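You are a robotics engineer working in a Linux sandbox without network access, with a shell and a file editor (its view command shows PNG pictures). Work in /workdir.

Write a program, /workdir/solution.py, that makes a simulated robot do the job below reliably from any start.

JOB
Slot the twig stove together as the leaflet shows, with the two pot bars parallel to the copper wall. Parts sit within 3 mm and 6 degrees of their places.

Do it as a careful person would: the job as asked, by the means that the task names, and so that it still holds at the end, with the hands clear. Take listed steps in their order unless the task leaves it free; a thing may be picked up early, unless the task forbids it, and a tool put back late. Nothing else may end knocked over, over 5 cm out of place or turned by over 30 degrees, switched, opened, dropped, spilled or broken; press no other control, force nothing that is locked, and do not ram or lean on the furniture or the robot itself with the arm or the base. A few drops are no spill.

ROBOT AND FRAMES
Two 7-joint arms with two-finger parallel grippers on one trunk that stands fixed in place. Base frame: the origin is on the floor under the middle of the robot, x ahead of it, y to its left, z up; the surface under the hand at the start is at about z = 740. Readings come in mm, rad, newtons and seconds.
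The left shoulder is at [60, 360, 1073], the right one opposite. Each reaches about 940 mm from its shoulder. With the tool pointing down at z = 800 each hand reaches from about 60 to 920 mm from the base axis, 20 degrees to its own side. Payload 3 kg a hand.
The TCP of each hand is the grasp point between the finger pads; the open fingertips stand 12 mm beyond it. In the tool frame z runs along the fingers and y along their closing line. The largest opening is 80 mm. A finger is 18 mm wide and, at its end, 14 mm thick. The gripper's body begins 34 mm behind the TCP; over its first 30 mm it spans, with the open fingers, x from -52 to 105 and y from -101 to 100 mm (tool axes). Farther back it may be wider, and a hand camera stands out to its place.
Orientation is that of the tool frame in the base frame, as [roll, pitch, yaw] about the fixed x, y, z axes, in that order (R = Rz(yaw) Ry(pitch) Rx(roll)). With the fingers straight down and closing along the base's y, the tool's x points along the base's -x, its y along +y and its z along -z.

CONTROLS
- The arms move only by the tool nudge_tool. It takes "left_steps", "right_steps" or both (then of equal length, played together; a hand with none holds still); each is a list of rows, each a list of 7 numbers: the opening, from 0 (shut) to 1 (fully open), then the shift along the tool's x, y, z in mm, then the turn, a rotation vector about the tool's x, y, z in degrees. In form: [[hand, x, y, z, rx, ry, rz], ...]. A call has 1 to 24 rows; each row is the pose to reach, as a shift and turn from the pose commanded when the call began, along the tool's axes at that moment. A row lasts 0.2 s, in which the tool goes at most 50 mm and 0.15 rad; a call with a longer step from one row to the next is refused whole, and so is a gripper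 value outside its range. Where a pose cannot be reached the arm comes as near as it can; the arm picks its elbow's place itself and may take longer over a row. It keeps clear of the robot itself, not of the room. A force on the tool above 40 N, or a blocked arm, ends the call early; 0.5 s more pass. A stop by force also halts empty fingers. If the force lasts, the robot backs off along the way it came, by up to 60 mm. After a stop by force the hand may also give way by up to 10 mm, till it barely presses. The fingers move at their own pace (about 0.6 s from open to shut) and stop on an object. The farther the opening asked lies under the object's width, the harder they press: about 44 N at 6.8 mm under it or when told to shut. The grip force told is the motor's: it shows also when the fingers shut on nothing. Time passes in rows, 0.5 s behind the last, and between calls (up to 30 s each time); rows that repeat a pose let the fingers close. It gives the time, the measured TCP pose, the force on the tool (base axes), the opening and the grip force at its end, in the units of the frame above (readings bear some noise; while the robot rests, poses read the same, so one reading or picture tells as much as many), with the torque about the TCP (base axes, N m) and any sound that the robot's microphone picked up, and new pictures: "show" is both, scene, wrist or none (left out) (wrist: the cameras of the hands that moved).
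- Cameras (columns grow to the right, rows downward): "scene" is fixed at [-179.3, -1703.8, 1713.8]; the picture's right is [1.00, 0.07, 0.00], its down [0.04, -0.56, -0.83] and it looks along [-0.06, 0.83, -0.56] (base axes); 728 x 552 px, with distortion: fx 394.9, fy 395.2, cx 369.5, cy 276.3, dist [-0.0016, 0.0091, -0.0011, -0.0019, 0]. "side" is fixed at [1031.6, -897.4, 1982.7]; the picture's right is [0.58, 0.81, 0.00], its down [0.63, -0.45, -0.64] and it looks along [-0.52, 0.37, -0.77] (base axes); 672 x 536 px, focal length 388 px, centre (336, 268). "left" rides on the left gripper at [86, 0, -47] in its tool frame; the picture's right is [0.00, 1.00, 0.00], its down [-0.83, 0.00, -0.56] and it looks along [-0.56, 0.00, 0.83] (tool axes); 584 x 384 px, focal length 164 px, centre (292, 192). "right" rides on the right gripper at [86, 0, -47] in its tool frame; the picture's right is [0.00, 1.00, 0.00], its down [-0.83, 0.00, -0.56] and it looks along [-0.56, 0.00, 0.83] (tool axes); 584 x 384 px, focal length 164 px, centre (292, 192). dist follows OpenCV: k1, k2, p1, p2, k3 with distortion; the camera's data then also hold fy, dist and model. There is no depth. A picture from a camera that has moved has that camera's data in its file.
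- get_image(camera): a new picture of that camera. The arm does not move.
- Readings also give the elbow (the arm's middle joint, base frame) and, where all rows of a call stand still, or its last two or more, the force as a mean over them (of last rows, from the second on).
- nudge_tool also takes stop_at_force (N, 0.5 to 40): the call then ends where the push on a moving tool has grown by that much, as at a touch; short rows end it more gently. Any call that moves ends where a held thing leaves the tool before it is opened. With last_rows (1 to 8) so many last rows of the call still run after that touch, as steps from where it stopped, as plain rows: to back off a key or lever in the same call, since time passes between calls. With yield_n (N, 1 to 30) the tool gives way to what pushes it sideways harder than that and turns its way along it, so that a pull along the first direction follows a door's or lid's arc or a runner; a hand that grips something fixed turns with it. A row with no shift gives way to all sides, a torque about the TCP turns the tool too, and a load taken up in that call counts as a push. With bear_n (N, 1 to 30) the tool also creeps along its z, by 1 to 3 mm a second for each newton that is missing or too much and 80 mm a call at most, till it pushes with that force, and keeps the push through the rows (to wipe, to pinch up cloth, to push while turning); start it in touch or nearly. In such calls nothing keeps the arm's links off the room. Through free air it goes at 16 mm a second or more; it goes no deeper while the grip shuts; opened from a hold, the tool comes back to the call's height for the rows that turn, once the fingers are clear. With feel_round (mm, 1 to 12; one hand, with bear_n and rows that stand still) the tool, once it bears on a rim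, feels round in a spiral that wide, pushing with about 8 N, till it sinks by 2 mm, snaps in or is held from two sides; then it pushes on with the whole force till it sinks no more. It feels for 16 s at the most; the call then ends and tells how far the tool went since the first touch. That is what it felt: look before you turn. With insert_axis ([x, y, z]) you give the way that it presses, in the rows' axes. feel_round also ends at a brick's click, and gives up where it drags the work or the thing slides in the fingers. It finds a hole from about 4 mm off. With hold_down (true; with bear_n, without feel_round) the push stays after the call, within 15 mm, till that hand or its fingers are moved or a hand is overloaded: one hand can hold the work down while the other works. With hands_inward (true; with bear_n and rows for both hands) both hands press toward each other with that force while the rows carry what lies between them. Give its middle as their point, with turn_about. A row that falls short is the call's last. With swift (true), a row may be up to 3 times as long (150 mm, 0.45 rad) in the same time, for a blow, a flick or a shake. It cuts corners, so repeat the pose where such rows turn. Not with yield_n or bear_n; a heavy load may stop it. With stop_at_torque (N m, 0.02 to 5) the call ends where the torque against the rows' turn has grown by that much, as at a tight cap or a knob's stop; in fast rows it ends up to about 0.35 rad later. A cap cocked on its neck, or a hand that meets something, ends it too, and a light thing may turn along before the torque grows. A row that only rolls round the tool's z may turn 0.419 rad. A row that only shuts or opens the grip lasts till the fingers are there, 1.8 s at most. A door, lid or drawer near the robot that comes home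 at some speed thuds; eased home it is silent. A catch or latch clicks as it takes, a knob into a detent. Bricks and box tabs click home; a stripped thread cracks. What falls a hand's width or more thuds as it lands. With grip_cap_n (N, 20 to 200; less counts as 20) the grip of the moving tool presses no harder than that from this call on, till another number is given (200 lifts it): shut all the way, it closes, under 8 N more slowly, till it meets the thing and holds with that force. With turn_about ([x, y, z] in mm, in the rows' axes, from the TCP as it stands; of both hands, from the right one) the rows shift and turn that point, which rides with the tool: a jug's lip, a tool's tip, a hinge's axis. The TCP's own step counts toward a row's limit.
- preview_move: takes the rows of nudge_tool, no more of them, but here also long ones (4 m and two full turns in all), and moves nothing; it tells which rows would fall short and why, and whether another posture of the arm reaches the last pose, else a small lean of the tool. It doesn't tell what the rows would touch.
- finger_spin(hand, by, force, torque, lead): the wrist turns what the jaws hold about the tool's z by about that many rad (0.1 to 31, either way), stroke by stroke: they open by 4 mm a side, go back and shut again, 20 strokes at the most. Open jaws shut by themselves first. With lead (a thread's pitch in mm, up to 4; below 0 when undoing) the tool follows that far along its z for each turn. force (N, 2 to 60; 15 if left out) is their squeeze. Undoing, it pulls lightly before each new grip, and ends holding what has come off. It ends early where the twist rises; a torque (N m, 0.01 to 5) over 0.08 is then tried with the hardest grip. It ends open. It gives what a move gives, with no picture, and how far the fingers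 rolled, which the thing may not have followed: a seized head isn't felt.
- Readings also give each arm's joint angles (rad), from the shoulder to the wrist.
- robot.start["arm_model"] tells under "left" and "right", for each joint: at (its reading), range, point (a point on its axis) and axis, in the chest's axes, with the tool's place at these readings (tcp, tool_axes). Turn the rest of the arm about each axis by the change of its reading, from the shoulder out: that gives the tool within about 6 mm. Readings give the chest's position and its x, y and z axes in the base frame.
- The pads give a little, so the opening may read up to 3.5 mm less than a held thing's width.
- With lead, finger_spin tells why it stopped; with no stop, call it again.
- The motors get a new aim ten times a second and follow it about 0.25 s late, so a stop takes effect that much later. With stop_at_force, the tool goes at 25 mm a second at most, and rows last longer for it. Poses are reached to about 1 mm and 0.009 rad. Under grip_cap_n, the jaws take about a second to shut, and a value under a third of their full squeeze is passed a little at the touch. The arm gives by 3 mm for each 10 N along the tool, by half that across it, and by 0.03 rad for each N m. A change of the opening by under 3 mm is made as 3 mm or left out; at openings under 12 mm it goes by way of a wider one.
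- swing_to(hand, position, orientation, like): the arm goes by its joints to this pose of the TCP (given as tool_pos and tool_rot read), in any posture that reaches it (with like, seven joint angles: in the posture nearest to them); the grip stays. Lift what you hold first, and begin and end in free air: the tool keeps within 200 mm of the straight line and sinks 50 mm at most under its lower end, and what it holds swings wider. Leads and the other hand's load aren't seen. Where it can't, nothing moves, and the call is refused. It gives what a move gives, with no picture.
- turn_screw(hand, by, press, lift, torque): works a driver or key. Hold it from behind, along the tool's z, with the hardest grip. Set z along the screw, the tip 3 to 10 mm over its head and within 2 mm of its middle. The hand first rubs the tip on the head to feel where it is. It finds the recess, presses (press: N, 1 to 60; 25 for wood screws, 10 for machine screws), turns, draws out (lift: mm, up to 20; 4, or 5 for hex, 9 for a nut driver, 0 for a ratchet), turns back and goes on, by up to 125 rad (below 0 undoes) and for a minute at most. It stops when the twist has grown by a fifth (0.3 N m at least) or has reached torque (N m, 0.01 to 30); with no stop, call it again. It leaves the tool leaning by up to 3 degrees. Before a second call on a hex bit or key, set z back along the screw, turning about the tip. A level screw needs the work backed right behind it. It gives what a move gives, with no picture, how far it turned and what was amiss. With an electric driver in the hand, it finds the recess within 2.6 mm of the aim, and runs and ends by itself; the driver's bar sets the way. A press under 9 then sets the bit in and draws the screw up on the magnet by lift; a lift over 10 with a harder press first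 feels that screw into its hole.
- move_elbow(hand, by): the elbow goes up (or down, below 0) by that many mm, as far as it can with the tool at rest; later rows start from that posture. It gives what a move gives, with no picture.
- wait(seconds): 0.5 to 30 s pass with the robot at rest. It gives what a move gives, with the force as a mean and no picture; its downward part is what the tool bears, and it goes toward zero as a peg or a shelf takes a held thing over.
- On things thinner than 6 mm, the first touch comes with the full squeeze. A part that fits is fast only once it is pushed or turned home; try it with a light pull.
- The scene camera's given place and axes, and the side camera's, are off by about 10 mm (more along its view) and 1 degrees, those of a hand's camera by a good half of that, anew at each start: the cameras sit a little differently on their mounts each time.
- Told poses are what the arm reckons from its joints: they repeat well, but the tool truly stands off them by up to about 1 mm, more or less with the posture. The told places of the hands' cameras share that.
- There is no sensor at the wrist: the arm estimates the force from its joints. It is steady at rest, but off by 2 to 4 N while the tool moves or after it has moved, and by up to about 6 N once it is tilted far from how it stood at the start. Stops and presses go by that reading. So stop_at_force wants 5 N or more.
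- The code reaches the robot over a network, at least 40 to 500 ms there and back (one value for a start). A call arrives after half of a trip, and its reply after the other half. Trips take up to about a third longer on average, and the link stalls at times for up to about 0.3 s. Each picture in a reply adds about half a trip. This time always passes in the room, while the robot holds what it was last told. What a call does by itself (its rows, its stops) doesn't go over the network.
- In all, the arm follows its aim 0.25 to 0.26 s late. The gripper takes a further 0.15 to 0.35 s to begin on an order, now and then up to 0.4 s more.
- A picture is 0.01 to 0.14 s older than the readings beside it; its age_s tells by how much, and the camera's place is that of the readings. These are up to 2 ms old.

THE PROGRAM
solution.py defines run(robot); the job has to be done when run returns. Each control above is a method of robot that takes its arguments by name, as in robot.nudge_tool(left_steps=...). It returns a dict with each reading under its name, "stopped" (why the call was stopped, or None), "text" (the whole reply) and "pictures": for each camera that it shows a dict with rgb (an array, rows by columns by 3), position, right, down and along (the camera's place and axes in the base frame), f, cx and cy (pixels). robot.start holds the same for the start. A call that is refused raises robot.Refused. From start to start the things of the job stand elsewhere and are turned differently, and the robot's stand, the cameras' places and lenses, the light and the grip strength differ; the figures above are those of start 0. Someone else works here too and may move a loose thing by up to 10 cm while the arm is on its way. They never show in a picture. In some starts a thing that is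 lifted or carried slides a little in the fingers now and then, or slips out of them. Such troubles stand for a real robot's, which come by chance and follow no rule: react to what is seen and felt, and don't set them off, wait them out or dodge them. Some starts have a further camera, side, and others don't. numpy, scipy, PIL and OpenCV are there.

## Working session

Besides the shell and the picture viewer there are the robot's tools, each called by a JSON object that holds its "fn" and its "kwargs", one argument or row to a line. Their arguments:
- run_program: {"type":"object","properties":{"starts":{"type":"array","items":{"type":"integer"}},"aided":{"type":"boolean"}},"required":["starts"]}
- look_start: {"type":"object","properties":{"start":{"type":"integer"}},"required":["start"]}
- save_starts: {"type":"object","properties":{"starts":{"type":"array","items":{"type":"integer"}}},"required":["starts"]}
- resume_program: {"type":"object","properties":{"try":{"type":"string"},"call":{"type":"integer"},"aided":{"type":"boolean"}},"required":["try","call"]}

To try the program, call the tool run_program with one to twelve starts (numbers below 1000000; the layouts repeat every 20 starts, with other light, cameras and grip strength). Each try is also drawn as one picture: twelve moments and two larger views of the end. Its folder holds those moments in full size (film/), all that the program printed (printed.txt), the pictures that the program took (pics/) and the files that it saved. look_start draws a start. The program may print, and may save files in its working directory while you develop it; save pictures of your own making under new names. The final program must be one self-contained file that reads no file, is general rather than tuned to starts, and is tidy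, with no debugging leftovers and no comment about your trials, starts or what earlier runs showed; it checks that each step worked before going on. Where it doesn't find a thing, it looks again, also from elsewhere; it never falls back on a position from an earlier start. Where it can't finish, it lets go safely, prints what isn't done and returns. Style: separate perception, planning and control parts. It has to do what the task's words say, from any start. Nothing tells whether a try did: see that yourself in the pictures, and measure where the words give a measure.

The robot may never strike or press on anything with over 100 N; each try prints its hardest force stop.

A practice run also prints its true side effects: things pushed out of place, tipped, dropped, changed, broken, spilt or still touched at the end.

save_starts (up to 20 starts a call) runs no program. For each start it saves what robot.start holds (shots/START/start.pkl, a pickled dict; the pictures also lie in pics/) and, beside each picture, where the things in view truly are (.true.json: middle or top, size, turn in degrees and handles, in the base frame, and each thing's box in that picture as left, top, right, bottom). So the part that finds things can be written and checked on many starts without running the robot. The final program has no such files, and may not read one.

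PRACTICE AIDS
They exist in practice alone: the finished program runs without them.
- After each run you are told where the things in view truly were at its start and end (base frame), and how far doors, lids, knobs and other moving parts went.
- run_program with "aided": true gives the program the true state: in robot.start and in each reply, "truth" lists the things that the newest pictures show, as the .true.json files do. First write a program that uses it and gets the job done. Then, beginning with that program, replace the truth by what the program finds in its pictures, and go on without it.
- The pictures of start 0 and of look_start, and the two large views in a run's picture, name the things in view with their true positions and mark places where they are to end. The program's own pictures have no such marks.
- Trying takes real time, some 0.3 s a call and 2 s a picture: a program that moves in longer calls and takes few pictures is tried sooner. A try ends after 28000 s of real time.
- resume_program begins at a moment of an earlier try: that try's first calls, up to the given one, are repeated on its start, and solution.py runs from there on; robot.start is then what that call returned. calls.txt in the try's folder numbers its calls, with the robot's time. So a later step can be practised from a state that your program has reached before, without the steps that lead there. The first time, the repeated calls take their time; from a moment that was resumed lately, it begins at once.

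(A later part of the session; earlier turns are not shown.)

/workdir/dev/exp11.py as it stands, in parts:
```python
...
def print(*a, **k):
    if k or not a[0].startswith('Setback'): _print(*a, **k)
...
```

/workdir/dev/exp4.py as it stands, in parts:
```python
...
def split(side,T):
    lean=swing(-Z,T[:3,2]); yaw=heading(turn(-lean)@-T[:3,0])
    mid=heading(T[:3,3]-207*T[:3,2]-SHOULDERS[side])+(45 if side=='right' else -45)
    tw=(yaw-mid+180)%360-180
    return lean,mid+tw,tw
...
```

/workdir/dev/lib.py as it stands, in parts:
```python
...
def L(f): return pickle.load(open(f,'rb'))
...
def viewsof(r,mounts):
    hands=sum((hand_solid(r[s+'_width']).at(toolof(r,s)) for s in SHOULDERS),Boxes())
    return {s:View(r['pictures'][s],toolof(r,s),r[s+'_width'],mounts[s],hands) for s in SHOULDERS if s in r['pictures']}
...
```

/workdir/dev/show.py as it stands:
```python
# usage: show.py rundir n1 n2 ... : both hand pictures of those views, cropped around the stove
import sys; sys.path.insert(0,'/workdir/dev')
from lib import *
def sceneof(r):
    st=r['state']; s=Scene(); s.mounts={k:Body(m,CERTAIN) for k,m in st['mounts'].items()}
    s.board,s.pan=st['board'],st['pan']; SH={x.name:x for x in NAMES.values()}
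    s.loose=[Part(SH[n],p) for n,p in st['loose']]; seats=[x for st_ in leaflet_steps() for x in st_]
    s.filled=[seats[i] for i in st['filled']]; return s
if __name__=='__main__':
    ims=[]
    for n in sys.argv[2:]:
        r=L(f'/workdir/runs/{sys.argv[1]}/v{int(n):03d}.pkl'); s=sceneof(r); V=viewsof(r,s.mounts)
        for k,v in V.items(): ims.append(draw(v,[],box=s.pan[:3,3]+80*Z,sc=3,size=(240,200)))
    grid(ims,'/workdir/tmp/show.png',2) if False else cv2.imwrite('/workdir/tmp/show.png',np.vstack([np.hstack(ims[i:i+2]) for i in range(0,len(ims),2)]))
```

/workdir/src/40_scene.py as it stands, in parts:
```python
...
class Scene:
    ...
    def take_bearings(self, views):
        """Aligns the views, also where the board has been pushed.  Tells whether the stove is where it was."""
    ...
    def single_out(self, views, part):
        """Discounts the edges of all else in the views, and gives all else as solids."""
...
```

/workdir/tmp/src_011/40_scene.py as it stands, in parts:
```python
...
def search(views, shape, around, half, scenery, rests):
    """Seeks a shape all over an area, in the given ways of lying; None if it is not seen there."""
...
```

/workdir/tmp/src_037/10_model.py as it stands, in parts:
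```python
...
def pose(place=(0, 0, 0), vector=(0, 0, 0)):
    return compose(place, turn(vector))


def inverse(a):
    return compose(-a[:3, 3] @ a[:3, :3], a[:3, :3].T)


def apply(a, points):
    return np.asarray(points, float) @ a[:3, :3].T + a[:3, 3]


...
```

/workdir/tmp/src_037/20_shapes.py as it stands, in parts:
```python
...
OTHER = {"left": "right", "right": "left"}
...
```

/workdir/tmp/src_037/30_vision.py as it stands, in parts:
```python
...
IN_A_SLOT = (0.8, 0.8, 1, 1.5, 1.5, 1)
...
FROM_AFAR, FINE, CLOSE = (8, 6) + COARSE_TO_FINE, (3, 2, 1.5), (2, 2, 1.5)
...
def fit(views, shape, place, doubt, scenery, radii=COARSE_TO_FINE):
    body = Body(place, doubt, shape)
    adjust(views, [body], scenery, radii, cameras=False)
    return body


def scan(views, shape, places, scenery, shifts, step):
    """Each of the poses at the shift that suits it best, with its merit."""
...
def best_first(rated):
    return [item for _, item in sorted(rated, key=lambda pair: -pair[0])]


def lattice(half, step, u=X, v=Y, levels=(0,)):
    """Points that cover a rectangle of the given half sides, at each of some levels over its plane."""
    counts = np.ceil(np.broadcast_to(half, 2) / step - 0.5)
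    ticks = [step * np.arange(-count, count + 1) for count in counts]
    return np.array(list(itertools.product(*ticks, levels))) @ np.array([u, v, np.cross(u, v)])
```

View /workdir/tmp/show.png

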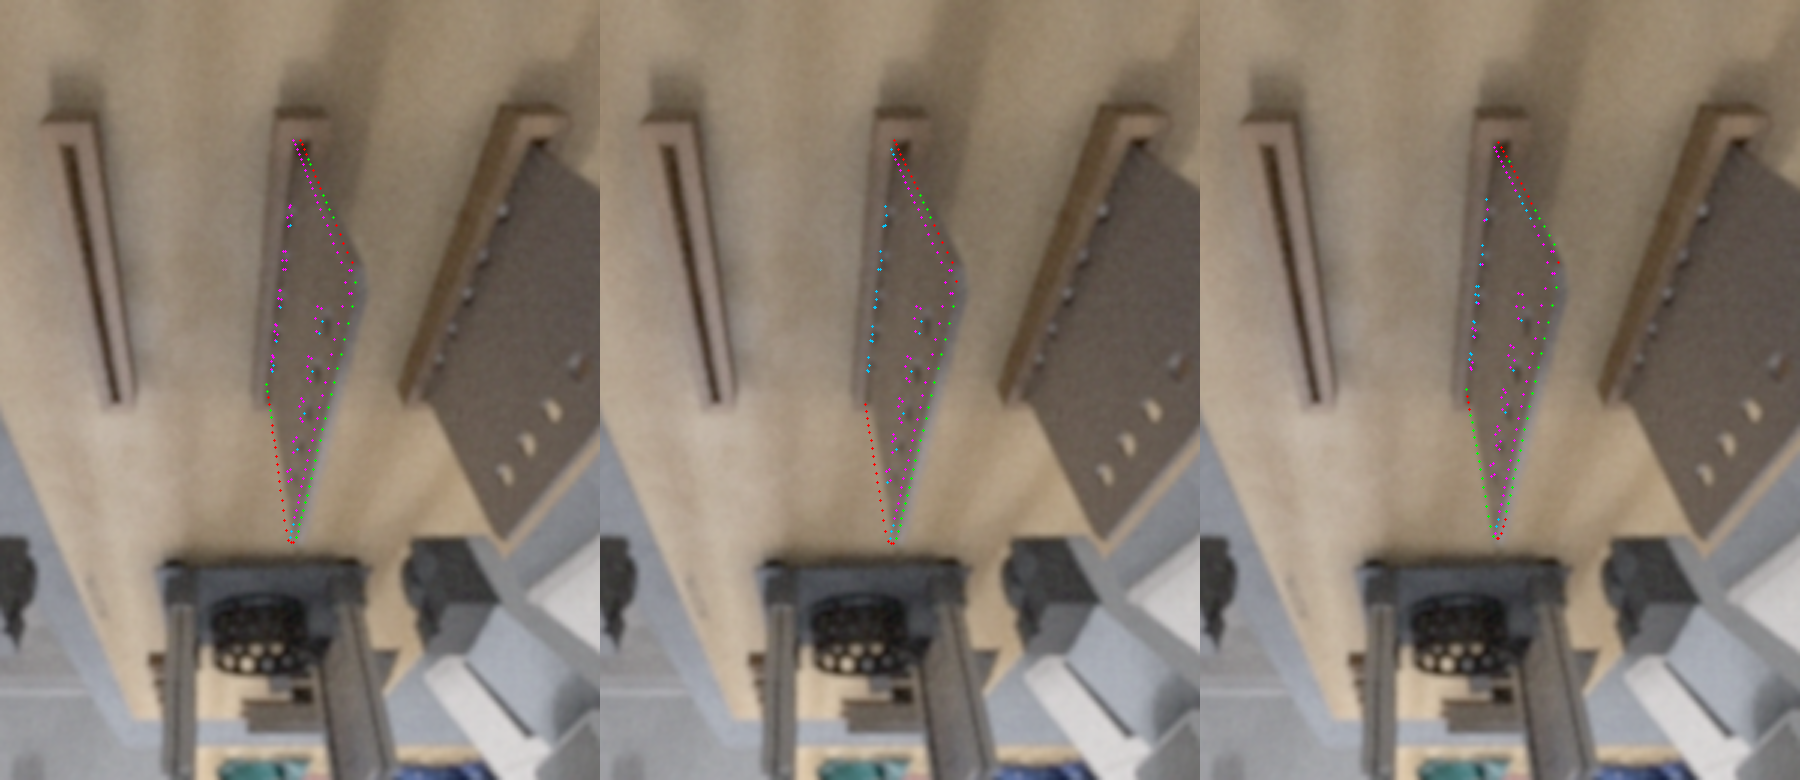

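```bash
cd /workdir; cat > /tmp/t2.py <<'E'
import sys,re; sys.path.insert(0,'/workdir/dev')
from show import *
def picks(run):
    lines=open(run+'/log.txt').read().split('\n'); plan=None
    for l in lines:
        m=re.search(r"PLAN (.*?) \('(\w+)', .*?array\(\[(.*?)\]\)",l)
        if m: plan=(m[1],m[2],np.array([float(x) for x in m[3].split(',')]))
        m=re.search(r'views (\d+)',l)
        if m and plan: yield int(m[1]),plan; plan=None
for run in sorted(glob.glob(sys.argv[1])):
    for n,(name,side,src) in picks(run):
        if 'wall' not in name: continue
        try: r=L(f'{run}/v{n:03d}.pkl')
        except Exception: continue
        s=sceneof(r); V=viewsof(r,s.mounts)
        if len(V)<2: continue
        views=[V[side],V[OTHER[side]]]; s.take_bearings(views)
        part=min(s.loose,key=lambda p:np.linalg.norm(p.pose[:3,3]-src[:3]))
        sc=s.single_out(views,part)
        b=fit(views,part.shape,part.pose,IN_A_SLOT,sc,CLOSE)
        leans=[part.pose@pose(vector=X*t) for t in (-2,-1,0,1,2)]
        st=best_first(scan(views,part.shape,leans,sc,lattice(0,1),1))[0]
        c=fit(views,part.shape,st,IN_A_SLOT,sc,CLOSE)
        top=lambda p: apply(inverse(part.pose)@p,Z*80)[1]
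        print(run[-12:],n,name[:6],'%.2f %+.1f | %+.1f %.2f %+.1f'%(b.support,top(b.pose),top(st),c.support,top(c.pose)),'***' if abs(b.support-c.support)>.08 else '',flush=True)
E
(python /tmp/t2.py '/workdir/runs/037_*' > /tmp/a.txt &  python /tmp/t2.py '/workdir/runs/0[34][06]_*' > /tmp/b.txt; wait); wc -l /tmp/a.txt /tmp/b.txt; grep -h '\*\*\*' /tmp/a.txt /tmp/b.txt; head -20 /tmp/a.txt
```

```text
  50 /tmp/a.txt
  81 /tmp/b.txt
 131 total
037_start194 24 vented 0.62 +0.7 | +2.8 0.52 +2.3 ***
037_start195 22 vented 0.73 +0.9 | +2.8 0.86 +2.2 ***
037_start195 25 vented 0.46 +0.6 | +2.8 0.57 +2.2 ***
037_start196 21 vented 0.45 +0.7 | +2.8 0.61 +2.2 ***
037_start196 28 vented 0.47 +0.6 | +2.8 0.66 +2.0 ***
037_start197 21 vented 0.46 +0.9 | +2.8 0.68 +2.2 ***
037_start197 24 vented 0.59 +0.6 | +1.4 0.70 +2.0 ***
037_start198 21 vented 0.57 +0.9 | +2.8 0.76 +2.3 ***
037_start198 24 vented 0.62 +0.5 | +2.8 0.76 +2.0 ***
037_start199 24 vented 0.49 +0.3 | +1.4 0.59 +1.9 ***
037_start200 21 vented 0.64 +1.0 | +2.8 0.87 +2.0 ***
037_start201 23 vented 0.56 +0.3 | +2.8 0.68 +2.2 ***
037_start201 26 vented 0.50 +0.4 | +1.4 0.58 +1.8 ***
037_start201 36 copper 0.26 +0.6 | +2.8 0.51 +3.1 ***
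037_start201 43 copper 0.07 -1.2 | +2.8 0.17 +2.5 ***
037_start202 25 vented 0.66 +1.6 | +2.8 0.75 +2.0 ***
037_start203 21 vented 0.69 +1.0 | +2.8 0.86 +2.2 ***
037_start203 24 vented 0.62 +0.6 | +1.4 0.76 +1.8 ***
037_start221 24 vented 0.59 +0.8 | +2.8 0.67 +2.5 ***
037_start221 27 vented 0.52 +0.5 | +2.8 0.61 +2.0 ***
030_start140 23 vented 0.65 +0.9 | +2.8 0.82 +1.9 ***
030_start140 29 vented 0.59 +1.0 | +2.8 0.70 +2.0 ***
030_start141 27 vented 0.48 +0.6 | +2.8 0.69 +2.0 ***
030_start145 21 vented 0.81 +0.8 | +1.4 0.54 +2.0 ***
030_start147 22 vented 0.62 +1.5 | +1.4 0.75 +2.4 ***
036_start124 24 vented 0.59 +0.1 | +1.4 0.74 +1.9 ***
036_start126 22 vented 0.85 +0.9 | +1.4 0.70 +1.9 ***
036_start128 21 vented 0.72 +0.6 | +2.8 0.84 +2.0 ***
036_start131 21 vented 0.45 +0.5 | +2.8 0.62 +2.2 ***
036_start132 21 vented 0.72 +1.1 | +2.8 0.64 +2.4 ***
036_start132 24 vented 0.69 +0.3 | +1.4 0.60 +1.7 ***
036_start135 26 vented 0.74 +0.9 | +2.8 0.82 +2.1 ***
040_start201 23 vented 0.57 +0.4 | +2.8 0.72 +2.3 ***
040_start241 24 vented 0.68 +0.8 | +2.8 0.82 +2.4 ***
040_start241 28 vented 0.60 +0.8 | +2.8 0.72 +2.0 ***
040_start261 27 vented 0.48 +0.5 | +2.8 0.59 +2.1 ***
040_start281 26 vented 0.34 +0.0 | +2.8 0.46 +2.5 ***
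040_start281 30 vented 0.56 -0.1 | +1.4 0.47 +1.2 ***
037_start193 21 vented 0.81 +0.7 | +2.8 0.80 +2.3 
037_start193 24 vented 0.62 +0.3 | +2.8 0.69 +2.1 
037_start193 27 vented 0.81 +0.4 | -0.0 0.81 +0.4 
037_start193 30 copper 0.89 +0.3 | -0.0 0.89 +0.3 
037_start194 21 vented 0.83 +0.7 | +1.4 0.77 +2.2 
037_start194 24 vented 0.62 +0.7 | +2.8 0.52 +2.3 ***
037_start194 27 vented 0.76 +0.9 | +1.4 0.75 +2.2 
037_start194 30 copper 0.79 +0.2 | +0.0 0.79 +0.2 
037_start195 22 vented 0.73 +0.9 | +2.8 0.86 +2.2 ***
037_start195 25 vented 0.46 +0.6 | +2.8 0.57 +2.2 ***
037_start195 28 vented 0.81 +0.5 | +0.0 0.81 +0.5 
037_start195 32 copper 0.82 +0.2 | +0.0 0.82 +0.2 
037_start196 21 vented 0.45 +0.7 | +2.8 0.61 +2.2 ***
037_start196 24 vented 0.69 +0.6 | +2.8 0.70 +2.0 
037_start196 28 vented 0.47 +0.6 | +2.8 0.66 +2.0 ***
037_start196 31 copper 0.83 +0.3 | +0.0 0.83 +0.3 
037_start197 21 vented 0.46 +0.9 | +2.8 0.68 +2.2 ***
037_start197 24 vented 0.59 +0.6 | +1.4 0.70 +2.0 ***
037_start197 27 vented 0.74 +0.0 | -0.0 0.74 +0.0 
037_start197 30 copper 0.79 +0.2 | -0.0 0.79 +0.2 
```

```bash
cd /workdir; cat dev/build.sh; dev/build.sh final; awk 'length>120' solution.py; python dev/unused.py; wc solution.py; cat src/10_model.py src/60_control.py
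```

```text
#!/bin/bash
cd /workdir; if [ "$1" = final ]; then cat src/[1-8]*.py > solution.py; else cat src/[1-8]*.py dev/tail.py $1 > solution.py; fi; python -c "import solution" && wc -l solution.py; rm -rf __pycache__
2039 solution.py
unused: []
longest [(24, 'adjust'), (22, 'survey'), (22, 'advance'), (18, 'put_in'), (18, 'make_frame'), (17, 'route')]
  2039  11785 100103 solution.py
"""Slots the twig stove together with the two arms.

The steps are the leaflet's: fire basket, four posts, three vented walls, the
copper wall, the top frame and the two pot bars.  The file has five parts:
the model (shapes of the kit and of the hands), perception (fits these shapes
to the hand cameras' pictures), planning (grasps and clear paths), control
(arm moves) and the job itself.  Lengths are in mm and angles in degrees.
"""
import itertools
from contextlib import suppress
from dataclasses import dataclass, replace
from typing import NamedTuple

import cv2
import numpy as np
from scipy.spatial import cKDTree
from scipy.spatial.transform import Rotation


# =============================================================================
# Model: geometry helpers
# =============================================================================

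X, Y, Z = np.eye(3)
SIGNS = (-1, 1)
CORNERS = tuple(itertools.product(SIGNS, SIGNS))


def turn(vector):
    """Rotation matrix of a rotation vector."""
    return cv2.Rodrigues(np.radians(np.asarray(vector, float)))[0]


def turn_vector(matrix):
    return Rotation.from_matrix(matrix).as_rotvec(degrees=True)


def compose(place, rotation):
    result = np.eye(4)
    result[:3, :3], result[:3, 3] = rotation, place
    return result


def pose(place=(0, 0, 0), vector=(0, 0, 0)):
    return compose(place, turn(vector))


def inverse(a):
    return compose(-a[:3, 3] @ a[:3, :3], a[:3, :3].T)


def apply(a, points):
    return np.asarray(points, float) @ a[:3, :3].T + a[:3, 3]


def shifted(a, by):
    return compose(a[:3, 3] + by, a[:3, :3])


def leaning(a, by):
    """The pose, turned where it stands by a rotation vector in the base frame."""
    return compose(a[:3, 3], turn(by) @ a[:3, :3])


def as_pose(six):
    return pose(six[:3], six[3:])


def as_six(a):
    return np.r_[a[:3, 3], turn_vector(a[:3, :3])]


def distance(a, b):
    """How far two poses are apart: (mm, degrees)."""
    cosine = (np.sum(a[:3, :3] * b[:3, :3]) - 1) / 2
    return np.linalg.norm(a[:3, 3] - b[:3, 3]), np.degrees(np.arccos(np.clip(cosine, -1, 1)))


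def unit(vector):
    return vector / max(np.linalg.norm(vector), 1e-9)


def square_to(vector, axis):
    """The direction of what is left of a vector without its part along the axis."""
    return unit(vector - axis * (vector @ axis))


def wrap(angle):
    return (angle + 180) % 360 - 180


def heading(vector):
    return np.degrees(np.arctan2(vector[1], vector[0]))


def upward_axis(a):
    """Of a pose's axes and their opposites, the one that points up most."""
    return max((*a[:3, :3].T, *-a[:3, :3].T), key=Z.dot)


def swing(a, b):
    """Rotation vector of the least turn that takes direction a to direction b."""
    axis = np.cross(a, b)
    return unit(axis) * np.degrees(np.arctan2(np.linalg.norm(axis), a @ b))


class Boxes:
    """A set of oriented boxes, which stands for solid things."""

    def __init__(self, centres=(), axes=(), halves=()):
        self.centres = np.reshape(centres, (-1, 3)).astype(float)
        self.axes = np.reshape(axes, (-1, 3, 3)).astype(float)
        self.halves = np.reshape(halves, (-1, 3)).astype(float)

    @classmethod
    def spanning(cls, *ranges):
        """Upright boxes, each given as (x0, x1, y0, y1, z0, z1)."""
        ends = np.reshape(ranges, (-1, 3, 2))
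        return cls(ends.mean(2), [np.eye(3)] * len(ends), np.ptp(ends, axis=2) / 2)

    @classmethod
    def beam(cls, a, b, half):
        """A square beam from one point to another, with one pair of faces upright."""
        side = unit(np.cross(Z, b - a))
        return cls((a + b) / 2, np.c_[unit(b - a), side, np.cross(unit(b - a), side)],
                   (np.linalg.norm(b - a) / 2, half, half))

    def __add__(self, other):
        return Boxes(np.r_[self.centres, other.centres], np.r_[self.axes, other.axes],
                     np.r_[self.halves, other.halves])

    def at(self, a):
        return Boxes(apply(a, self.centres), a[:3, :3] @ self.axes, self.halves)

    def grown(self, by):
        return Boxes(self.centres, self.axes, self.halves + by)

    def reach(self):
        """Half the extent of each box along the base axes."""
        return np.einsum("nij,nj->ni", abs(self.axes), self.halves)

    def lowest(self):
        return (self.centres - self.reach())[:, 2].min()

    def highest(self):
        return (self.centres + self.reach())[:, 2].max()

    def gap(self, other, enough=50.0):
        """Least distance to the other set (a lower bound; below 0 if they overlap)."""
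        apart = abs(self.centres[:, None] - other.centres) - self.reach()[:, None] - other.reach()
        i, j = np.nonzero(apart.max(2) < enough)
        if not len(i):
            return enough
        a, b = self.axes[i].transpose(0, 2, 1), other.axes[j].transpose(0, 2, 1)
        crossed = np.cross(a[:, :, None], b[:, None]).reshape(-1, 9, 3)
        size = np.linalg.norm(crossed, axis=2, keepdims=True)
        ways = np.concatenate([a, b, np.where(size > 1e-3, crossed / (size + 1e-12), a[:, :1])], 1)
        gaps = (abs(ways @ (self.centres[i] - other.centres[j])[..., None])
                - abs(ways @ self.axes[i]) @ self.halves[i][..., None]
                - abs(ways @ other.axes[j]) @ other.halves[j][..., None])
        return min(enough, gaps.max(1).min())

    def hide(self, eye, points, grow=-0.15):
        """Which of the points cannot be seen from the eye."""
        rays, offsets, halves = points - eye, self.centres - eye, self.halves + grow
        along = rays @ offsets.T / np.linalg.norm(rays, axis=1)[:, None]
        i, j = np.nonzero((offsets ** 2).sum(1) - along ** 2 < (halves ** 2).sum(1))
        ways = np.einsum("ni,nij->nj", rays[i], self.axes[j]) + 1e-9
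        middles = np.einsum("ni,nij->nj", offsets, self.axes)[j]
        a, b = (middles - halves[j]) / ways, (middles + halves[j]) / ways
        enter, leave = np.minimum(a, b).max(1), np.maximum(a, b).min(1)
        hidden = np.zeros(len(points), bool)
        hidden[i[(0 < enter) & (enter < np.minimum(leave, 1))]] = True
        return hidden


# =============================================================================
# Control
# =============================================================================

ROWS_PER_CALL = 23


class Setback(Exception):
    """A step did not go as planned; it may be tried again."""


class Arms:
    """Moves the arms along poses in the base frame, and keeps the last readings."""

    def __init__(self, robot):
        self.robot = robot
        self.readings = robot.start
        self.openings = dict.fromkeys(SIDES, FULL_OPENING)
        self.pressing = {}    # the commanded pose of a hand that something holds back

    def tool(self, side):
        rotation = Rotation.from_euler("xyz", self.readings[f"{side}_tool_rot"]).as_matrix()
        return compose(self.readings[f"{side}_tool_pos"], rotation)

    def width(self, side):
        return self.readings[f"{side}_width"]

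    def holds(self, side, width):
        return self.openings[side] < width and max(0.6, width - 3.5) < self.width(side) < width + 2.5

    def solid(self, side):
        return Posture(side, self.tool(side)).solid(self.width(side))

    def picture(self, side):
        return self.robot.get_image(camera=side)["pictures"][side]

    def call(self, control, **arguments):
        try:
            self.readings = control(**arguments)
        except self.robot.Refused as refusal:
            raise Setback(f"a move was refused ({refusal})") from refusal

    def send(self, paths, **options):
        """One call with a row for each pose.  Tells whether it ended at the touch that was asked for."""
        steps = {}
        for side, path in paths.items():
            origin = inverse(self.pressing.pop(side, self.tool(side)))
            steps[f"{side}_steps"] = [[self.openings[side] / FULL_OPENING, *as_six(origin @ tool).tolist()]
                                      for tool in path]
        self.call(self.robot.nudge_tool, **steps, **options)
        stopped = self.readings["stopped"]
        if stopped and "as was asked" not in stopped:
            raise Setback(stopped)
        return bool(stopped)

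    def follow(self, paths):
        """Moves one hand, or both together, through free air."""
        rows = max(map(len, paths.values()))
        for first in range(0, rows, ROWS_PER_CALL):
            numbers = [*range(first, min(rows, first + ROWS_PER_CALL))]
            numbers += numbers[-1:]
            piece = {side: [path[min(k, len(path) - 1)] for k in numbers] for side, path in paths.items()}
            self.send(piece)
            for side, path in piece.items():
                if np.any(np.greater(distance(self.tool(side), path[-1]), (9, 1.5))):
                    raise Setback(f"the {side} arm fell short of its aim")

    def step_to(self, side, goal):
        self.follow({side: leg(side, self.tool(side), goal, 15)})

    def feel_to(self, side, goal, force):
        """Moves slowly and stops at a touch.  Tells whether there was one."""
        way = unit((goal - self.tool(side))[:3, 3])
        touched = self.send({side: leg(side, self.tool(side), goal, 10)}, stop_at_force=force)
        if not touched and (goal - self.tool(side))[:3, 3] @ way > 1.8:
            self.pressing[side] = goal
        return touched

    def wipe_to(self, side, goal, force):
        """Moves along while pressing down, and lifts off at the end."""
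        self.send({side: leg(side, self.tool(side), goal, 5)}, bear_n=force)
        self.send({side: [shifted(self.tool(side), Z * 25)] * 2})

    def set_opening(self, side, opening):
        self.openings[side] = float(opening)
        self.send({side: [self.tool(side)] * 3})

    def raise_elbow(self, side):
        """Brings an elbow that has drifted sideways back up, so that the arm keeps to its own room."""
        for _ in range(3):
            if np.linalg.norm(self.readings[f"{side}_elbow"] - Posture(side, self.tool(side)).elbow) > 45:
                self.call(self.robot.move_elbow, hand=side, by=80)
```

```bash
cd /workdir; cat src/50_plan.py
```

```text
# =============================================================================
# Planning: what the arms can reach, and the ways between poses
# =============================================================================

POINTING_DOWN = np.diag([-1.0, 1.0, -1.0])
UPPER_ARM, FOREARM, FOREARM_KINK = 326.6, 392.8, 12.1
WRIST_BACK, WRIST_ASIDE = 207.0, 88.0    # from the TCP to the wrist's middle
FULL_STRETCH = 716.0
ROLL_MIDDLE = {"left": -45, "right": 45}
ROLL_RANGE = 150
HEADROOM = 22.0
FREE_PACE, CARRY_PACE = 40.0, 25.0    # mm a row


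class Posture:
    """How an arm stands, elbow up, with its tool at a pose."""

    def __init__(self, side, tool):
        self.tool, axis = tool, tool[:3, 2]
        self.flange = tool[:3, 3] - WRIST_BACK * axis
        outward = square_to(self.flange - SHOULDERS[side], axis)
        self.wrist = self.flange - WRIST_ASIDE * outward
        line = self.wrist - SHOULDERS[side]
        self.stretch = np.linalg.norm(line)
        ahead, up = unit(line), square_to(Z, unit(line))
        dip = np.arccos(min(1, (self.stretch ** 2 + FOREARM ** 2 - UPPER_ARM ** 2) / (2 * self.stretch * FOREARM)))
        self.elbow = self.wrist - FOREARM * (np.cos(dip) * ahead - np.sin(dip) * up)
        forearm = turn(np.cross(up, ahead) * FOREARM_KINK) @ unit(self.wrist - self.elbow)
        self.bend = np.linalg.norm(swing(forearm, axis)) * np.sign(forearm @ outward)
        zero = unit(square_to(forearm, axis) + outward)
        self.roll = wrap(np.degrees(np.arctan2(-zero @ tool[:3, 1], -zero @ tool[:3, 0])) - ROLL_MIDDLE[side])
        self.inward = -heading(line) * OUTWARD[side]
        self.lean = swing(-Z, axis)
        about = heading(line) + ROLL_MIDDLE[side] + self.roll
        self.yaw = about + wrap(heading(turn(-self.lean) @ -tool[:3, 0]) - about)

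    @property
    def strain(self):
        """A cost that grows toward the arm's limits; infinite beyond them."""
        if not (270 < self.stretch < FULL_STRETCH and abs(self.roll) < ROLL_RANGE and 5 < self.bend < 150):
            return np.inf
        excess = self.stretch - 670, 400 - self.stretch, abs(self.roll) - 110, 30 - self.bend, self.inward - 35
        return np.maximum(excess, 0) @ (0.8, 0.1, 0.4, 1.5, 2)

    def solid(self, opening):
        middle = (self.elbow + self.wrist) / 2
        return (hand_solid(opening).at(self.tool) + Boxes.beam(2 * self.wrist - self.flange, self.flange, 50)
                + Boxes.beam(middle, self.wrist, 65) + Boxes.beam(self.elbow, middle, 90))


def pointing(place, yaw, pitch=0):
    """A tool pose: fingers down, camera looking toward the heading, pitched up toward it."""
    return compose(place, turn(Z * yaw) @ turn(-Y * pitch) @ POINTING_DOWN)


def drawn_in(side, tool):
    """The pose, moved toward the shoulder as far as is needed to bring it into reach."""
    back = unit((SHOULDERS[side] - tool[:3, 3]) * (1, 1, 0))
    return shifted(tool, 1.1 * back * max(0, Posture(side, tool).stretch - FULL_STRETCH + 1))


def leg(side, a, b, pace):
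    """Poses from a to b, a row apart, turning the way round that the wrist allows."""
    first, last = Posture(side, a), Posture(side, b)
    yaw, lean = last.yaw - first.yaw, last.lean - first.lean
    if distance(a, b)[1] < 20:
        yaw = wrap(yaw)
    rows = int(max(distance(a, b)[0] / pace, np.hypot(yaw, np.linalg.norm(lean)) / 7)) + 1
    return [compose(a[:3, 3] + share * (b[:3, 3] - a[:3, 3]),
                    turn(first.lean + share * lean) @ turn(Z * (first.yaw + share * yaw)) @ POINTING_DOWN)
            for share in np.arange(1, rows + 1) / rows]


def arc(hinge, a, b, point, rows=20):
    """Poses from a to b that lead a point of the tool round the hinge's x axis."""
    first, last = (complex(*apply(inverse(hinge) @ tool, point)[1:]) for tool in (a, b))
    turning = turn_vector(b[:3, :3] @ a[:3, :3].T)
    shares = np.arange(1, rows + 1) / rows
    return [compose(apply(hinge, (0, spot.real, spot.imag)), turn(share * turning) @ a[:3, :3]) @ pose(-point)
            for share, spot in zip(shares, first * (last / first) ** shares)]


def route(side, start, goal, load, ceiling):
    """Up, across above everything, and down.  The load is what the hand carries, in the tool's frame, or None.

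    An empty hand points straight down while it turns far, since turning it aslant swings the elbow out.
    """
    moving, pace = hand_solid(FULL_OPENING) + (load or Boxes()), CARRY_PACE if load else FREE_PACE

    def raised(tool):
        return drawn_in(side, shifted(tool, Z * max(0, ceiling - moving.at(tool).lowest())))

    first, last = Posture(side, raised(start)), Posture(side, raised(goal))
    stops = [first.tool, last.tool]
    if not load and abs(first.roll - last.roll) > 30:
        third = (last.tool[:3, 3] - first.tool[:3, 3]) / 3
        stops[1:1] = pointing(first.tool[:3, 3] + third, first.yaw), pointing(last.tool[:3, 3] - third, last.yaw)
    across = [raised(tool) for a, b in zip(stops, stops[1:]) for tool in leg(side, a, b, pace)]
    rise, fall = leg(side, start, stops[0], pace), leg(side, across[-1], goal, pace)
    return rise + rise[-1:] + across + across[-1:] + fall


def passes(side, path, other_arm):
    return all(Posture(side, tool).solid(None).gap(other_arm) > 25 for tool in path)


# =============================================================================
# Planning: grips, and places to look from
# =============================================================================

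@dataclass(eq=False)
class Grip:
    pose: np.ndarray    # the tool's, in the part's frame
    width: float
    cost: float

    def opening(self, play):
        return min(FULL_OPENING, self.width + 2 * play)


def grips_at(place, width, tilts, yaw=0, cost=0, rise=0):
    """Grips from above, tilted about the closing line.  Rise keeps a tilted finger's corner as high."""
    return [Grip(pointing(place + Z * rise * abs(tilt) / 90, yaw, tilt), width, cost + abs(tilt)) for tilt in tilts]


def side_grips(place, width, tilts, yaw):
    """Grips on a part that lies on its side; the place is given as it lies."""
    return [Grip(pose(vector=-ON_ITS_SIDE) @ grip.pose, width, grip.cost)
            for turned in (yaw, yaw + 180) for grip in grips_at(place, width, tilts, turned)]


TILTS = range(-40, 41, 10)
WALL_GRIPS = grips_at((0, 0, WALL_HEIGHT - 9), 2, TILTS)
GRIPS = {
    PAN: [grip for s in SIGNS for grip in grips_at((-PITCH, s * PITCH, 28), 22.4, (0, 15, 30), rise=9)],
    BASKET: grips_at((0, 0, 24), 72, TILTS),
    POST: grips_at((0, 0, 88), 16, range(-60, 61, 10)),
    VENTED_WALL: WALL_GRIPS,
    COPPER_WALL: WALL_GRIPS,
    FRAME: [grip for yaw in (0, 90) for s in SIGNS
            for grip in grips_at(turn(Z * yaw) @ (0, s * 41.25, 17.5), 2.5, TILTS, yaw, rise=9)],
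    BAR: [grip for x in (0, -20, 20) for grip in grips_at((x, 0, 26.5), 4, TILTS, cost=abs(x), rise=6)],
}
SIDE_GRIPS = {
    POST: [grip for z in (18, 36, 54) for grip in side_grips((0, -z, 7), 16, TILTS[::2], 90)],
    BAR: [grip for x in (-47, -30, 30, 47) for grip in side_grips((x, -11, 10), 20.4 + 3 * (abs(x) > 35), [0], 0)],
}
PICK_PLAY, RELEASE_PLAY = 9.0, 5.0    # between an open finger and the part
LOOK_HEIGHT = 45.0     # of the open hand over its grip, and
HOVER_HEIGHT = 22.0    # of a carried part over its seat's mouth, when they are measured
MEETING_APPROACH = 140.0
TIPPING_OPENING = 60.0
BESIDE_THE_WINDOW = 38.0    # where the fingers can press on the copper wall


def tipped(wall, lean):
    """A wall's pose as leaning fingers take it.  Its top stays over the slot, or else it would jam there."""
    return shifted(leaning(wall, lean), np.cross(Z, np.radians(lean)) * WALL_HEIGHT)


class Tipping(NamedTuple):
    """How one finger pushes a fallen wall against a holder, and then leads its free edge up."""
    pad: np.ndarray        # where the finger meets the edge, in the tool's frame
    behind: np.ndarray     # the tool's pose before the push
    beyond: np.ndarray     # and where the push is aimed


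@dataclass(eq=False)
class Transfer:
    """How one hand takes a part to its seat."""
    side: str
    part: Part
    seat: Seat
    grip: Grip
    source: np.ndarray    # the part's pose, of those that look alike
    target: np.ndarray    # its pose when seated, in the pan's frame
    lean: np.ndarray      # how the fingers lean to take it, where it stands too far away otherwise
    relay: "Transfer" = None    # how the other hand takes it over, where this one cannot seat it
    tipping: Tipping = None     # how a fallen wall is first stood up at the source

    @property
    def grasp(self):
        return tipped(self.source, self.lean) @ self.grip.pose


class Planner:
    def __init__(self, scene):
        self.scene = scene

    def obstacles(self, without=None):
        return self.scene.solids(without) + SURROUNDINGS.at(self.scene.board)

    def route(self, side, start, goal, carried=None):
        load = carried and carried.part.shape.solid.at(inverse(carried.grip.pose))
        return route(side, start, goal, load, self.scene.solids(carried and carried.part).highest() + HEADROOM)

    def rest_pose(self, side, back=0):
        """Over the near side of the board's own end, out of the other arm's way."""
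        return pointing((520 - back, self.scene.board[1, 3] + 400 * OUTWARD[side], 1020 + back), 0)

    def resting_arm(self, side):
        return Posture(side, self.rest_pose(side)).solid(None).grown(25)

    def hover_pose(self, transfer):
        seated = self.scene.pan @ transfer.target @ transfer.grip.pose
        return shifted(seated, Z * (transfer.seat.depth + HOVER_HEIGHT))

    def survey_poses(self, side, lap):
        """Looks at the hand's own half of the board, turned and tilted enough to calibrate its camera."""
        if self.scene.board is None:
            return [pointing((480 + 60 * lap, 180 * OUTWARD[side], 1150), 0, 10)]
        looks = ((-60, 190, 230, -30, 25), (-30, 190, 190, -100, 0), (-30, 230, 190, 45, 0), (-90, 180, 230, -60, -12))
        return [drawn_in(side, self.scene.board @ pointing((x - 40 * lap, OUTWARD[side] * y, z + 30 * lap),
                                                           OUTWARD[side] * (yaw - 15 * lap), pitch))
                for x, y, z, yaw, pitch in looks]

    @staticmethod
    def best_hold(side, shape, place, grip, lift, play, obstacles):
        """The cheapest of a part's alike poses for this grip, and its cost."""
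        rated = []
        for alike in (place @ turned for turned in shape.alike):
            tool = alike @ grip.pose
            if tool[2, 2] < 0.1:
                low, high = Posture(side, tool), Posture(side, shifted(tool, Z * lift))
                rated.append((max(low.strain, high.strain) + 0.03 * abs(low.yaw), alike, low))
        best = np.inf, None
        for cost, alike, posture in sorted(rated, key=lambda item: item[0]):
            if cost >= best[0]:
                break
            body_gap = posture.solid(None).gap(obstacles, 15)
            finger_gap = fingers(grip.opening(play)).at(posture.tool).gap(obstacles, 4)
            if body_gap > 2 and finger_gap > -1:
                best = min(best, (cost + 15 - body_gap + 3 * (4 - finger_gap), alike), key=lambda item: item[0])
        return best

    def placings(self, side, seat, pan, obstacles):
        """The grips with which a hand can seat a part: the cost, the grip and the part's pose on the pan."""
        for grip in GRIPS[seat.shape]:
            cost, target = self.best_hold(side, seat.shape, pan @ seat.pose, grip, seat.depth + HEADROOM,
                                          RELEASE_PLAY, obstacles)
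            if cost < np.inf:
                yield cost + grip.cost, grip, inverse(pan) @ target

    def transfers(self, seat, places, pan, tip):
        """The ways to bring one of the parts, each from its place, to the seat; with their merits."""
        for side in SIDES:
            around = {part: self.obstacles(part) + self.resting_arm(OTHER[side]) for part in places}
            placings = self.placings(side, seat, pan, next(iter(around.values())))
            for (placing, grip, target), (part, place) in itertools.product(placings, places.items()):
                lean = tip * place[:3, 0] * np.sign((place[:3, 3] - SHOULDERS[side]) @ place[:3, 1])
                picking, source = self.best_hold(side, part.shape, tipped(place, lean), grip, 50, PICK_PLAY,
                                                 around[part])
                crossing = max(0, (pan[1, 3] - place[1, 3]) * OUTWARD[side])
                if picking < np.inf:
                    yield (-(picking + placing + 0.15 * crossing),
                           Transfer(side, part, seat, grip, tipped(source, -lean), target, lean))

    def relays(self, first, placings):
        """The ways for the other hand to take a part over in mid-air, each with its merit."""
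        side = OTHER[first.side]
        middle = pose(self.scene.board[:3, 3] * (1, 0.5, 1) + (-80, 0, 280))
        for tilt, yaw in itertools.product((30, 45), range(0, 360, 30)):
            meeting = middle @ pose(vector=X * tilt * OUTWARD[first.side]) @ pose(vector=Z * yaw)
            giving = Posture(first.side, meeting @ first.grip.pose)
            giver = giving.solid(first.grip.width)
            for placing, grip, target in placings if giving.strain < np.inf else ():
                taking = Posture(side, meeting @ grip.pose)
                gap = taking.solid(grip.opening(PICK_PLAY)).gap(giver, 30)
                if taking.strain < np.inf and gap > 8:
                    slant = (giving.lean @ giving.lean + taking.lean @ taking.lean) / 100
                    yield (2 * gap - placing - giving.strain - taking.strain - slant,
                           Transfer(side, first.part, first.seat, grip, meeting, target, 0 * X))

    def handovers(self, seat, part):
        """The ways to lift a fallen part with one hand and seat it with the other, each with its merit."""
        for side in SIDES:
            around = self.obstacles(part)
            placings = list(self.placings(OTHER[side], seat, self.scene.pan, around + self.resting_arm(side)))
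            for grip in SIDE_GRIPS.get(part.shape, ()):
                picking, source = self.best_hold(side, part.shape, part.pose, grip, 50, PICK_PLAY,
                                                 around + self.resting_arm(OTHER[side]))
                first = Transfer(side, part, seat, grip, source, None, 0 * X)
                for merit, relay in self.relays(first, placings) if picking < np.inf else ():
                    yield merit - picking - grip.cost, replace(first, relay=relay)

    def stands(self, wall):
        """Upright poses against the holders' sides, abreast of a fallen wall; their y points away from the holder."""
        for (kinds, place), yaw in itertools.product(HOLDERS, (0, 180)):
            holder = self.scene.board @ place @ pose(vector=Z * yaw)
            if kinds is WALLS and wall.shape in WALLS and abs(holder[:3, 0] @ wall.pose[:3, 0]) > 0.85:
                yield holder @ pose((np.clip(apply(inverse(holder), wall.middle)[0], -40, 40), 8.5, 0))

    def tippings(self, seat, wall, stand, edge):
        """The ways to stand a wall up and seat it, each with its merit.  The edge is given in the stand's frame."""
        obstacles = self.obstacles(wall)
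        spots = (0, edge[1] + 12, max(1, edge[2] - 3)), (0, WALL_HEIGHT - 10, 19 if edge[2] > 8 else 1)
        for merit, transfer in self.transfers(seat, {wall: stand}, self.scene.pan, 0):
            slanted = leaning(transfer.grasp, -12 * stand[:3, 0])[:3, :3]
            pad = (Y * np.sign(slanted[:, 1] @ stand[:3, 1]) * TIPPING_OPENING / 2
                   + Z * (PAD_END + 6 * abs(slanted[2, 0])))
            tipping = Tipping(pad, *(compose(apply(stand, spot), slanted) @ pose(-pad) for spot in spots))
            posture = Posture(transfer.side, tipping.behind)
            if posture.strain < np.inf and posture.solid(TIPPING_OPENING).gap(obstacles) > 1.5:
                yield merit - posture.strain, replace(transfer, tipping=tipping)

    def rescues(self, seat, part):
        """The ways to bring a fallen part to the seat, each with its merit."""
        yield from self.handovers(seat, part)
        for stand in self.stands(part):
            foot, edge = sorted(apply(inverse(stand) @ part.pose, (0 * Z, WALL_HEIGHT * Z)), key=Y.dot)
            if (6 if foot[2] > 8 else -4) < foot[1] < 25 and abs(edge[0]) < 25:
                yield from self.tippings(seat, part, stand, edge)

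    def clearings(self, seat, part):
        """Shifts after which a fallen part could be taken, shortest first: to a holder's side, or into the open."""
        shifts = []
        for stand in self.stands(part):
            if any(self.tippings(seat, part, stand, (0, WALL_HEIGHT, 20))):
                points = apply(inverse(stand) @ part.pose, part.shape.points)
                shifts.append(stand[:3, :3] @ (-points[:, 0].mean(), 3 - points[:, 1].min(), 0))
        yield from sorted(shifts, key=np.linalg.norm)
        rest = self.scene.solids(part).grown(10)
        for shift in sorted(lattice(90, 15), key=np.linalg.norm):
            if any(self.best_hold(side, part.shape, shifted(part.pose, shift), grip, 50, PICK_PLAY, rest)[0] < 40
                   for side in SIDES for grip in SIDE_GRIPS.get(part.shape, ())):
                yield shift

    def drags(self, seat, part):
        """The ways to slide a part that lies about flat under shut fingers: the hand, the tool's pose, the shift."""
        rest, obstacles, upward = self.scene.solids(part), self.obstacles(part), upward_axis(part.pose)
        spot = part.middle + part.pose[:3, 0] * BESIDE_THE_WINDOW * (part.shape is COPPER_WALL)
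        for shift in self.clearings(seat, part) if upward[2] > 0.92 else ():
            way = shift + Z * max(0, -shift @ upward / upward[2])
            lane = [part.shape.solid.at(shifted(part.pose, share * way)) for share in np.linspace(0.1, 1, 10)]
            if (8 < np.linalg.norm(shift) < 110 and sum(lane, Boxes()).gap(rest) > -3
                    and np.all(abs(apply(inverse(self.scene.board), part.middle + shift)[:2]) < BOARD_HALF)):
                rated = []
                for side, yaw in itertools.product(SIDES, range(0, 360, 30)):
                    tool = pointing(spot + Z * FINGERTIP, heading(shift) + yaw)
                    postures = [Posture(side, shifted(tool, by)) for by in (0, shift, Z * LOOK_HEIGHT)]
                    strain = max(posture.strain for posture in postures)
                    solids = map(Posture.solid, postures, (0, 0, FULL_OPENING))
                    if strain < np.inf and all(solid.gap(obstacles) > 0 for solid in solids):
                        rated.append((-strain - 0.1 * abs(postures[0].roll), (side, tool, shift)))
                yield from best_first(rated)

    def transfer(self, seat, parts, pan):
        """The easiest way to bring one of the parts to the seat; None if no hand can."""
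        for tip in (0, 4, 7.5, 10) if seat.shape in WALLS else (0,):
            for best in best_first(self.transfers(seat, {part: part.pose for part in parts}, pan, tip)):
                return best
        return None

    def next_transfer(self, seats):
        """The transfer to the first of the seats that can be filled, of a fallen part if any; or None."""
        parts = self.scene.parts_for(seats[0])
        rescued = (best for part in parts if part.fallen for seat in seats
                   for best in best_first(self.rescues(seat, part)))
        direct = (self.transfer(seat, parts, self.scene.pan) for seat in seats)
        return next(filter(None, itertools.chain(rescued, direct)), None)

    def parking(self, fallen):
        """The transfer that takes the copper wall out of a fallen wall's way, to a free holder; or None."""
        def remoteness(place):
            return np.linalg.norm(place[:3, 3] - fallen.middle)

        for wall in self.scene.loose:
            if wall.shape is COPPER_WALL and fallen.shape is VENTED_WALL:
                place = max(self.scene.free_holders(wall) + [wall.pose], key=remoteness)
                if remoteness(place) > remoteness(wall.pose) + 15:
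                    holder = Seat(COPPER_WALL, inverse(self.scene.pan) @ place, HOLDER_HEIGHT, 8)
                    return self.transfer(holder, [wall], self.scene.pan)
        return None

    def shortfall(self, seats):
        """The shift toward the robot that brings the seats on the stove's far side into reach, with 5 mm to spare."""
        def needed(seat):
            return next((nearer for nearer in range(0, 46, 3)
                         if self.transfer(seat, self.scene.parts_for(seat), shifted(pan, (nearer - 5) * way))), 0)

        pan = self.scene.pan
        way = -square_to(pan[:3, 3], Z)
        return way * max(needed(seat) for seat in seats if seat.pose[0, 3] > 0)

    def stove_grips(self, shift):
        """The ways to slide the pan, best first: the hand, the grip and the tool's pose."""
        obstacles, rated = self.obstacles(), []
        for side, grip in itertools.product(SIDES, GRIPS[PAN]):
            cost, pan = self.best_hold(side, PAN, self.scene.pan, grip, 50, RELEASE_PLAY,
                                       obstacles + self.scene.loose_solids().at(pose(-shift)))
            if cost < np.inf:
                rated.append((-cost - grip.cost, (side, grip, pan @ grip.pose)))
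        return best_first(rated)

    def viewpoint(self, transfer):
        """Where the open hand looks at a part before it grips: over it, and a little beside a thin plate."""
        over = shifted(transfer.grasp, Z * LOOK_HEIGHT)
        inward = over[:3, 1] * np.sign((SHOULDERS[transfer.side] - over[:3, 3]) @ over[:3, 1])
        for aside in (25, -25) if transfer.part.shape in (*WALLS, BAR) else ():
            posture = Posture(transfer.side, shifted(over, aside * inward))
            if posture.strain < np.inf and posture.solid(FULL_OPENING).gap(self.obstacles()) > 10:
                return posture.tool
        return over

    def lookouts(self, side, point, line, near, least):
        """Poses from which a hand's camera sees a point, best first: close by, and looking along a line.

        The length of the line is how much farther away it is worth going for that.
        """
        obstacles = self.obstacles() + self.resting_arm(OTHER[side])
        bearing, rated = heading(point - SHOULDERS[side]), []
        height = max(point[2] + 90, self.scene.board[2, 3] + 195)
        for yaw, away, higher in itertools.product(bearing + np.arange(-75, 76, 15), range(least, 391, 30), (0, 60)):
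            way = turn(Z * yaw) @ X
            tool = pointing((*(point - away * way)[:2], height + higher), yaw, 15) @ pose(-CAMERA_MOUNT[:3, 3])
            posture = Posture(side, tool)
            if posture.strain < np.inf and posture.solid(FULL_OPENING).gap(obstacles) > 20:
                rated.append((-away - 2 * higher + abs(way @ line) - 3 * posture.strain
                              - 0.1 * distance(tool, near)[0], tool))
        return best_first(rated)

    def lookout(self, transfer, here, working_arm):
        """Where the free hand sees the part over its seat from the side, without being in the way; or None."""
        side, free, hover = transfer.side, OTHER[transfer.side], self.hover_pose(transfer)
        work = self.route(side, transfer.grasp, hover, transfer)
        work += leg(side, hover, shifted(hover, -Z * (transfer.seat.depth + HOVER_HEIGHT)), 30)
        middle = apply(hover @ inverse(transfer.grip.pose), transfer.part.shape.points.mean(0))
        return next((tool for tool in self.lookouts(free, middle, 150 * hover[:3, 1], here, 210)
                     if passes(side, work[::-1], Posture(free, tool).solid(FULL_OPENING))
                     and passes(free, self.route(free, here, tool), working_arm)), None)

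    def round_tour(self, side, point):
        """Poses from which a hand's camera sees a point from three sides."""
        lines = [turn(Z * (heading(point - SHOULDERS[side]) + yaw)) @ X * 700 for yaw in (-60, 0, 60)]
        stops = [tool for line in lines for tool in self.lookouts(side, point, line, pose(point), 90)[:1]]
        return stops or [self.rest_pose(side)]
```

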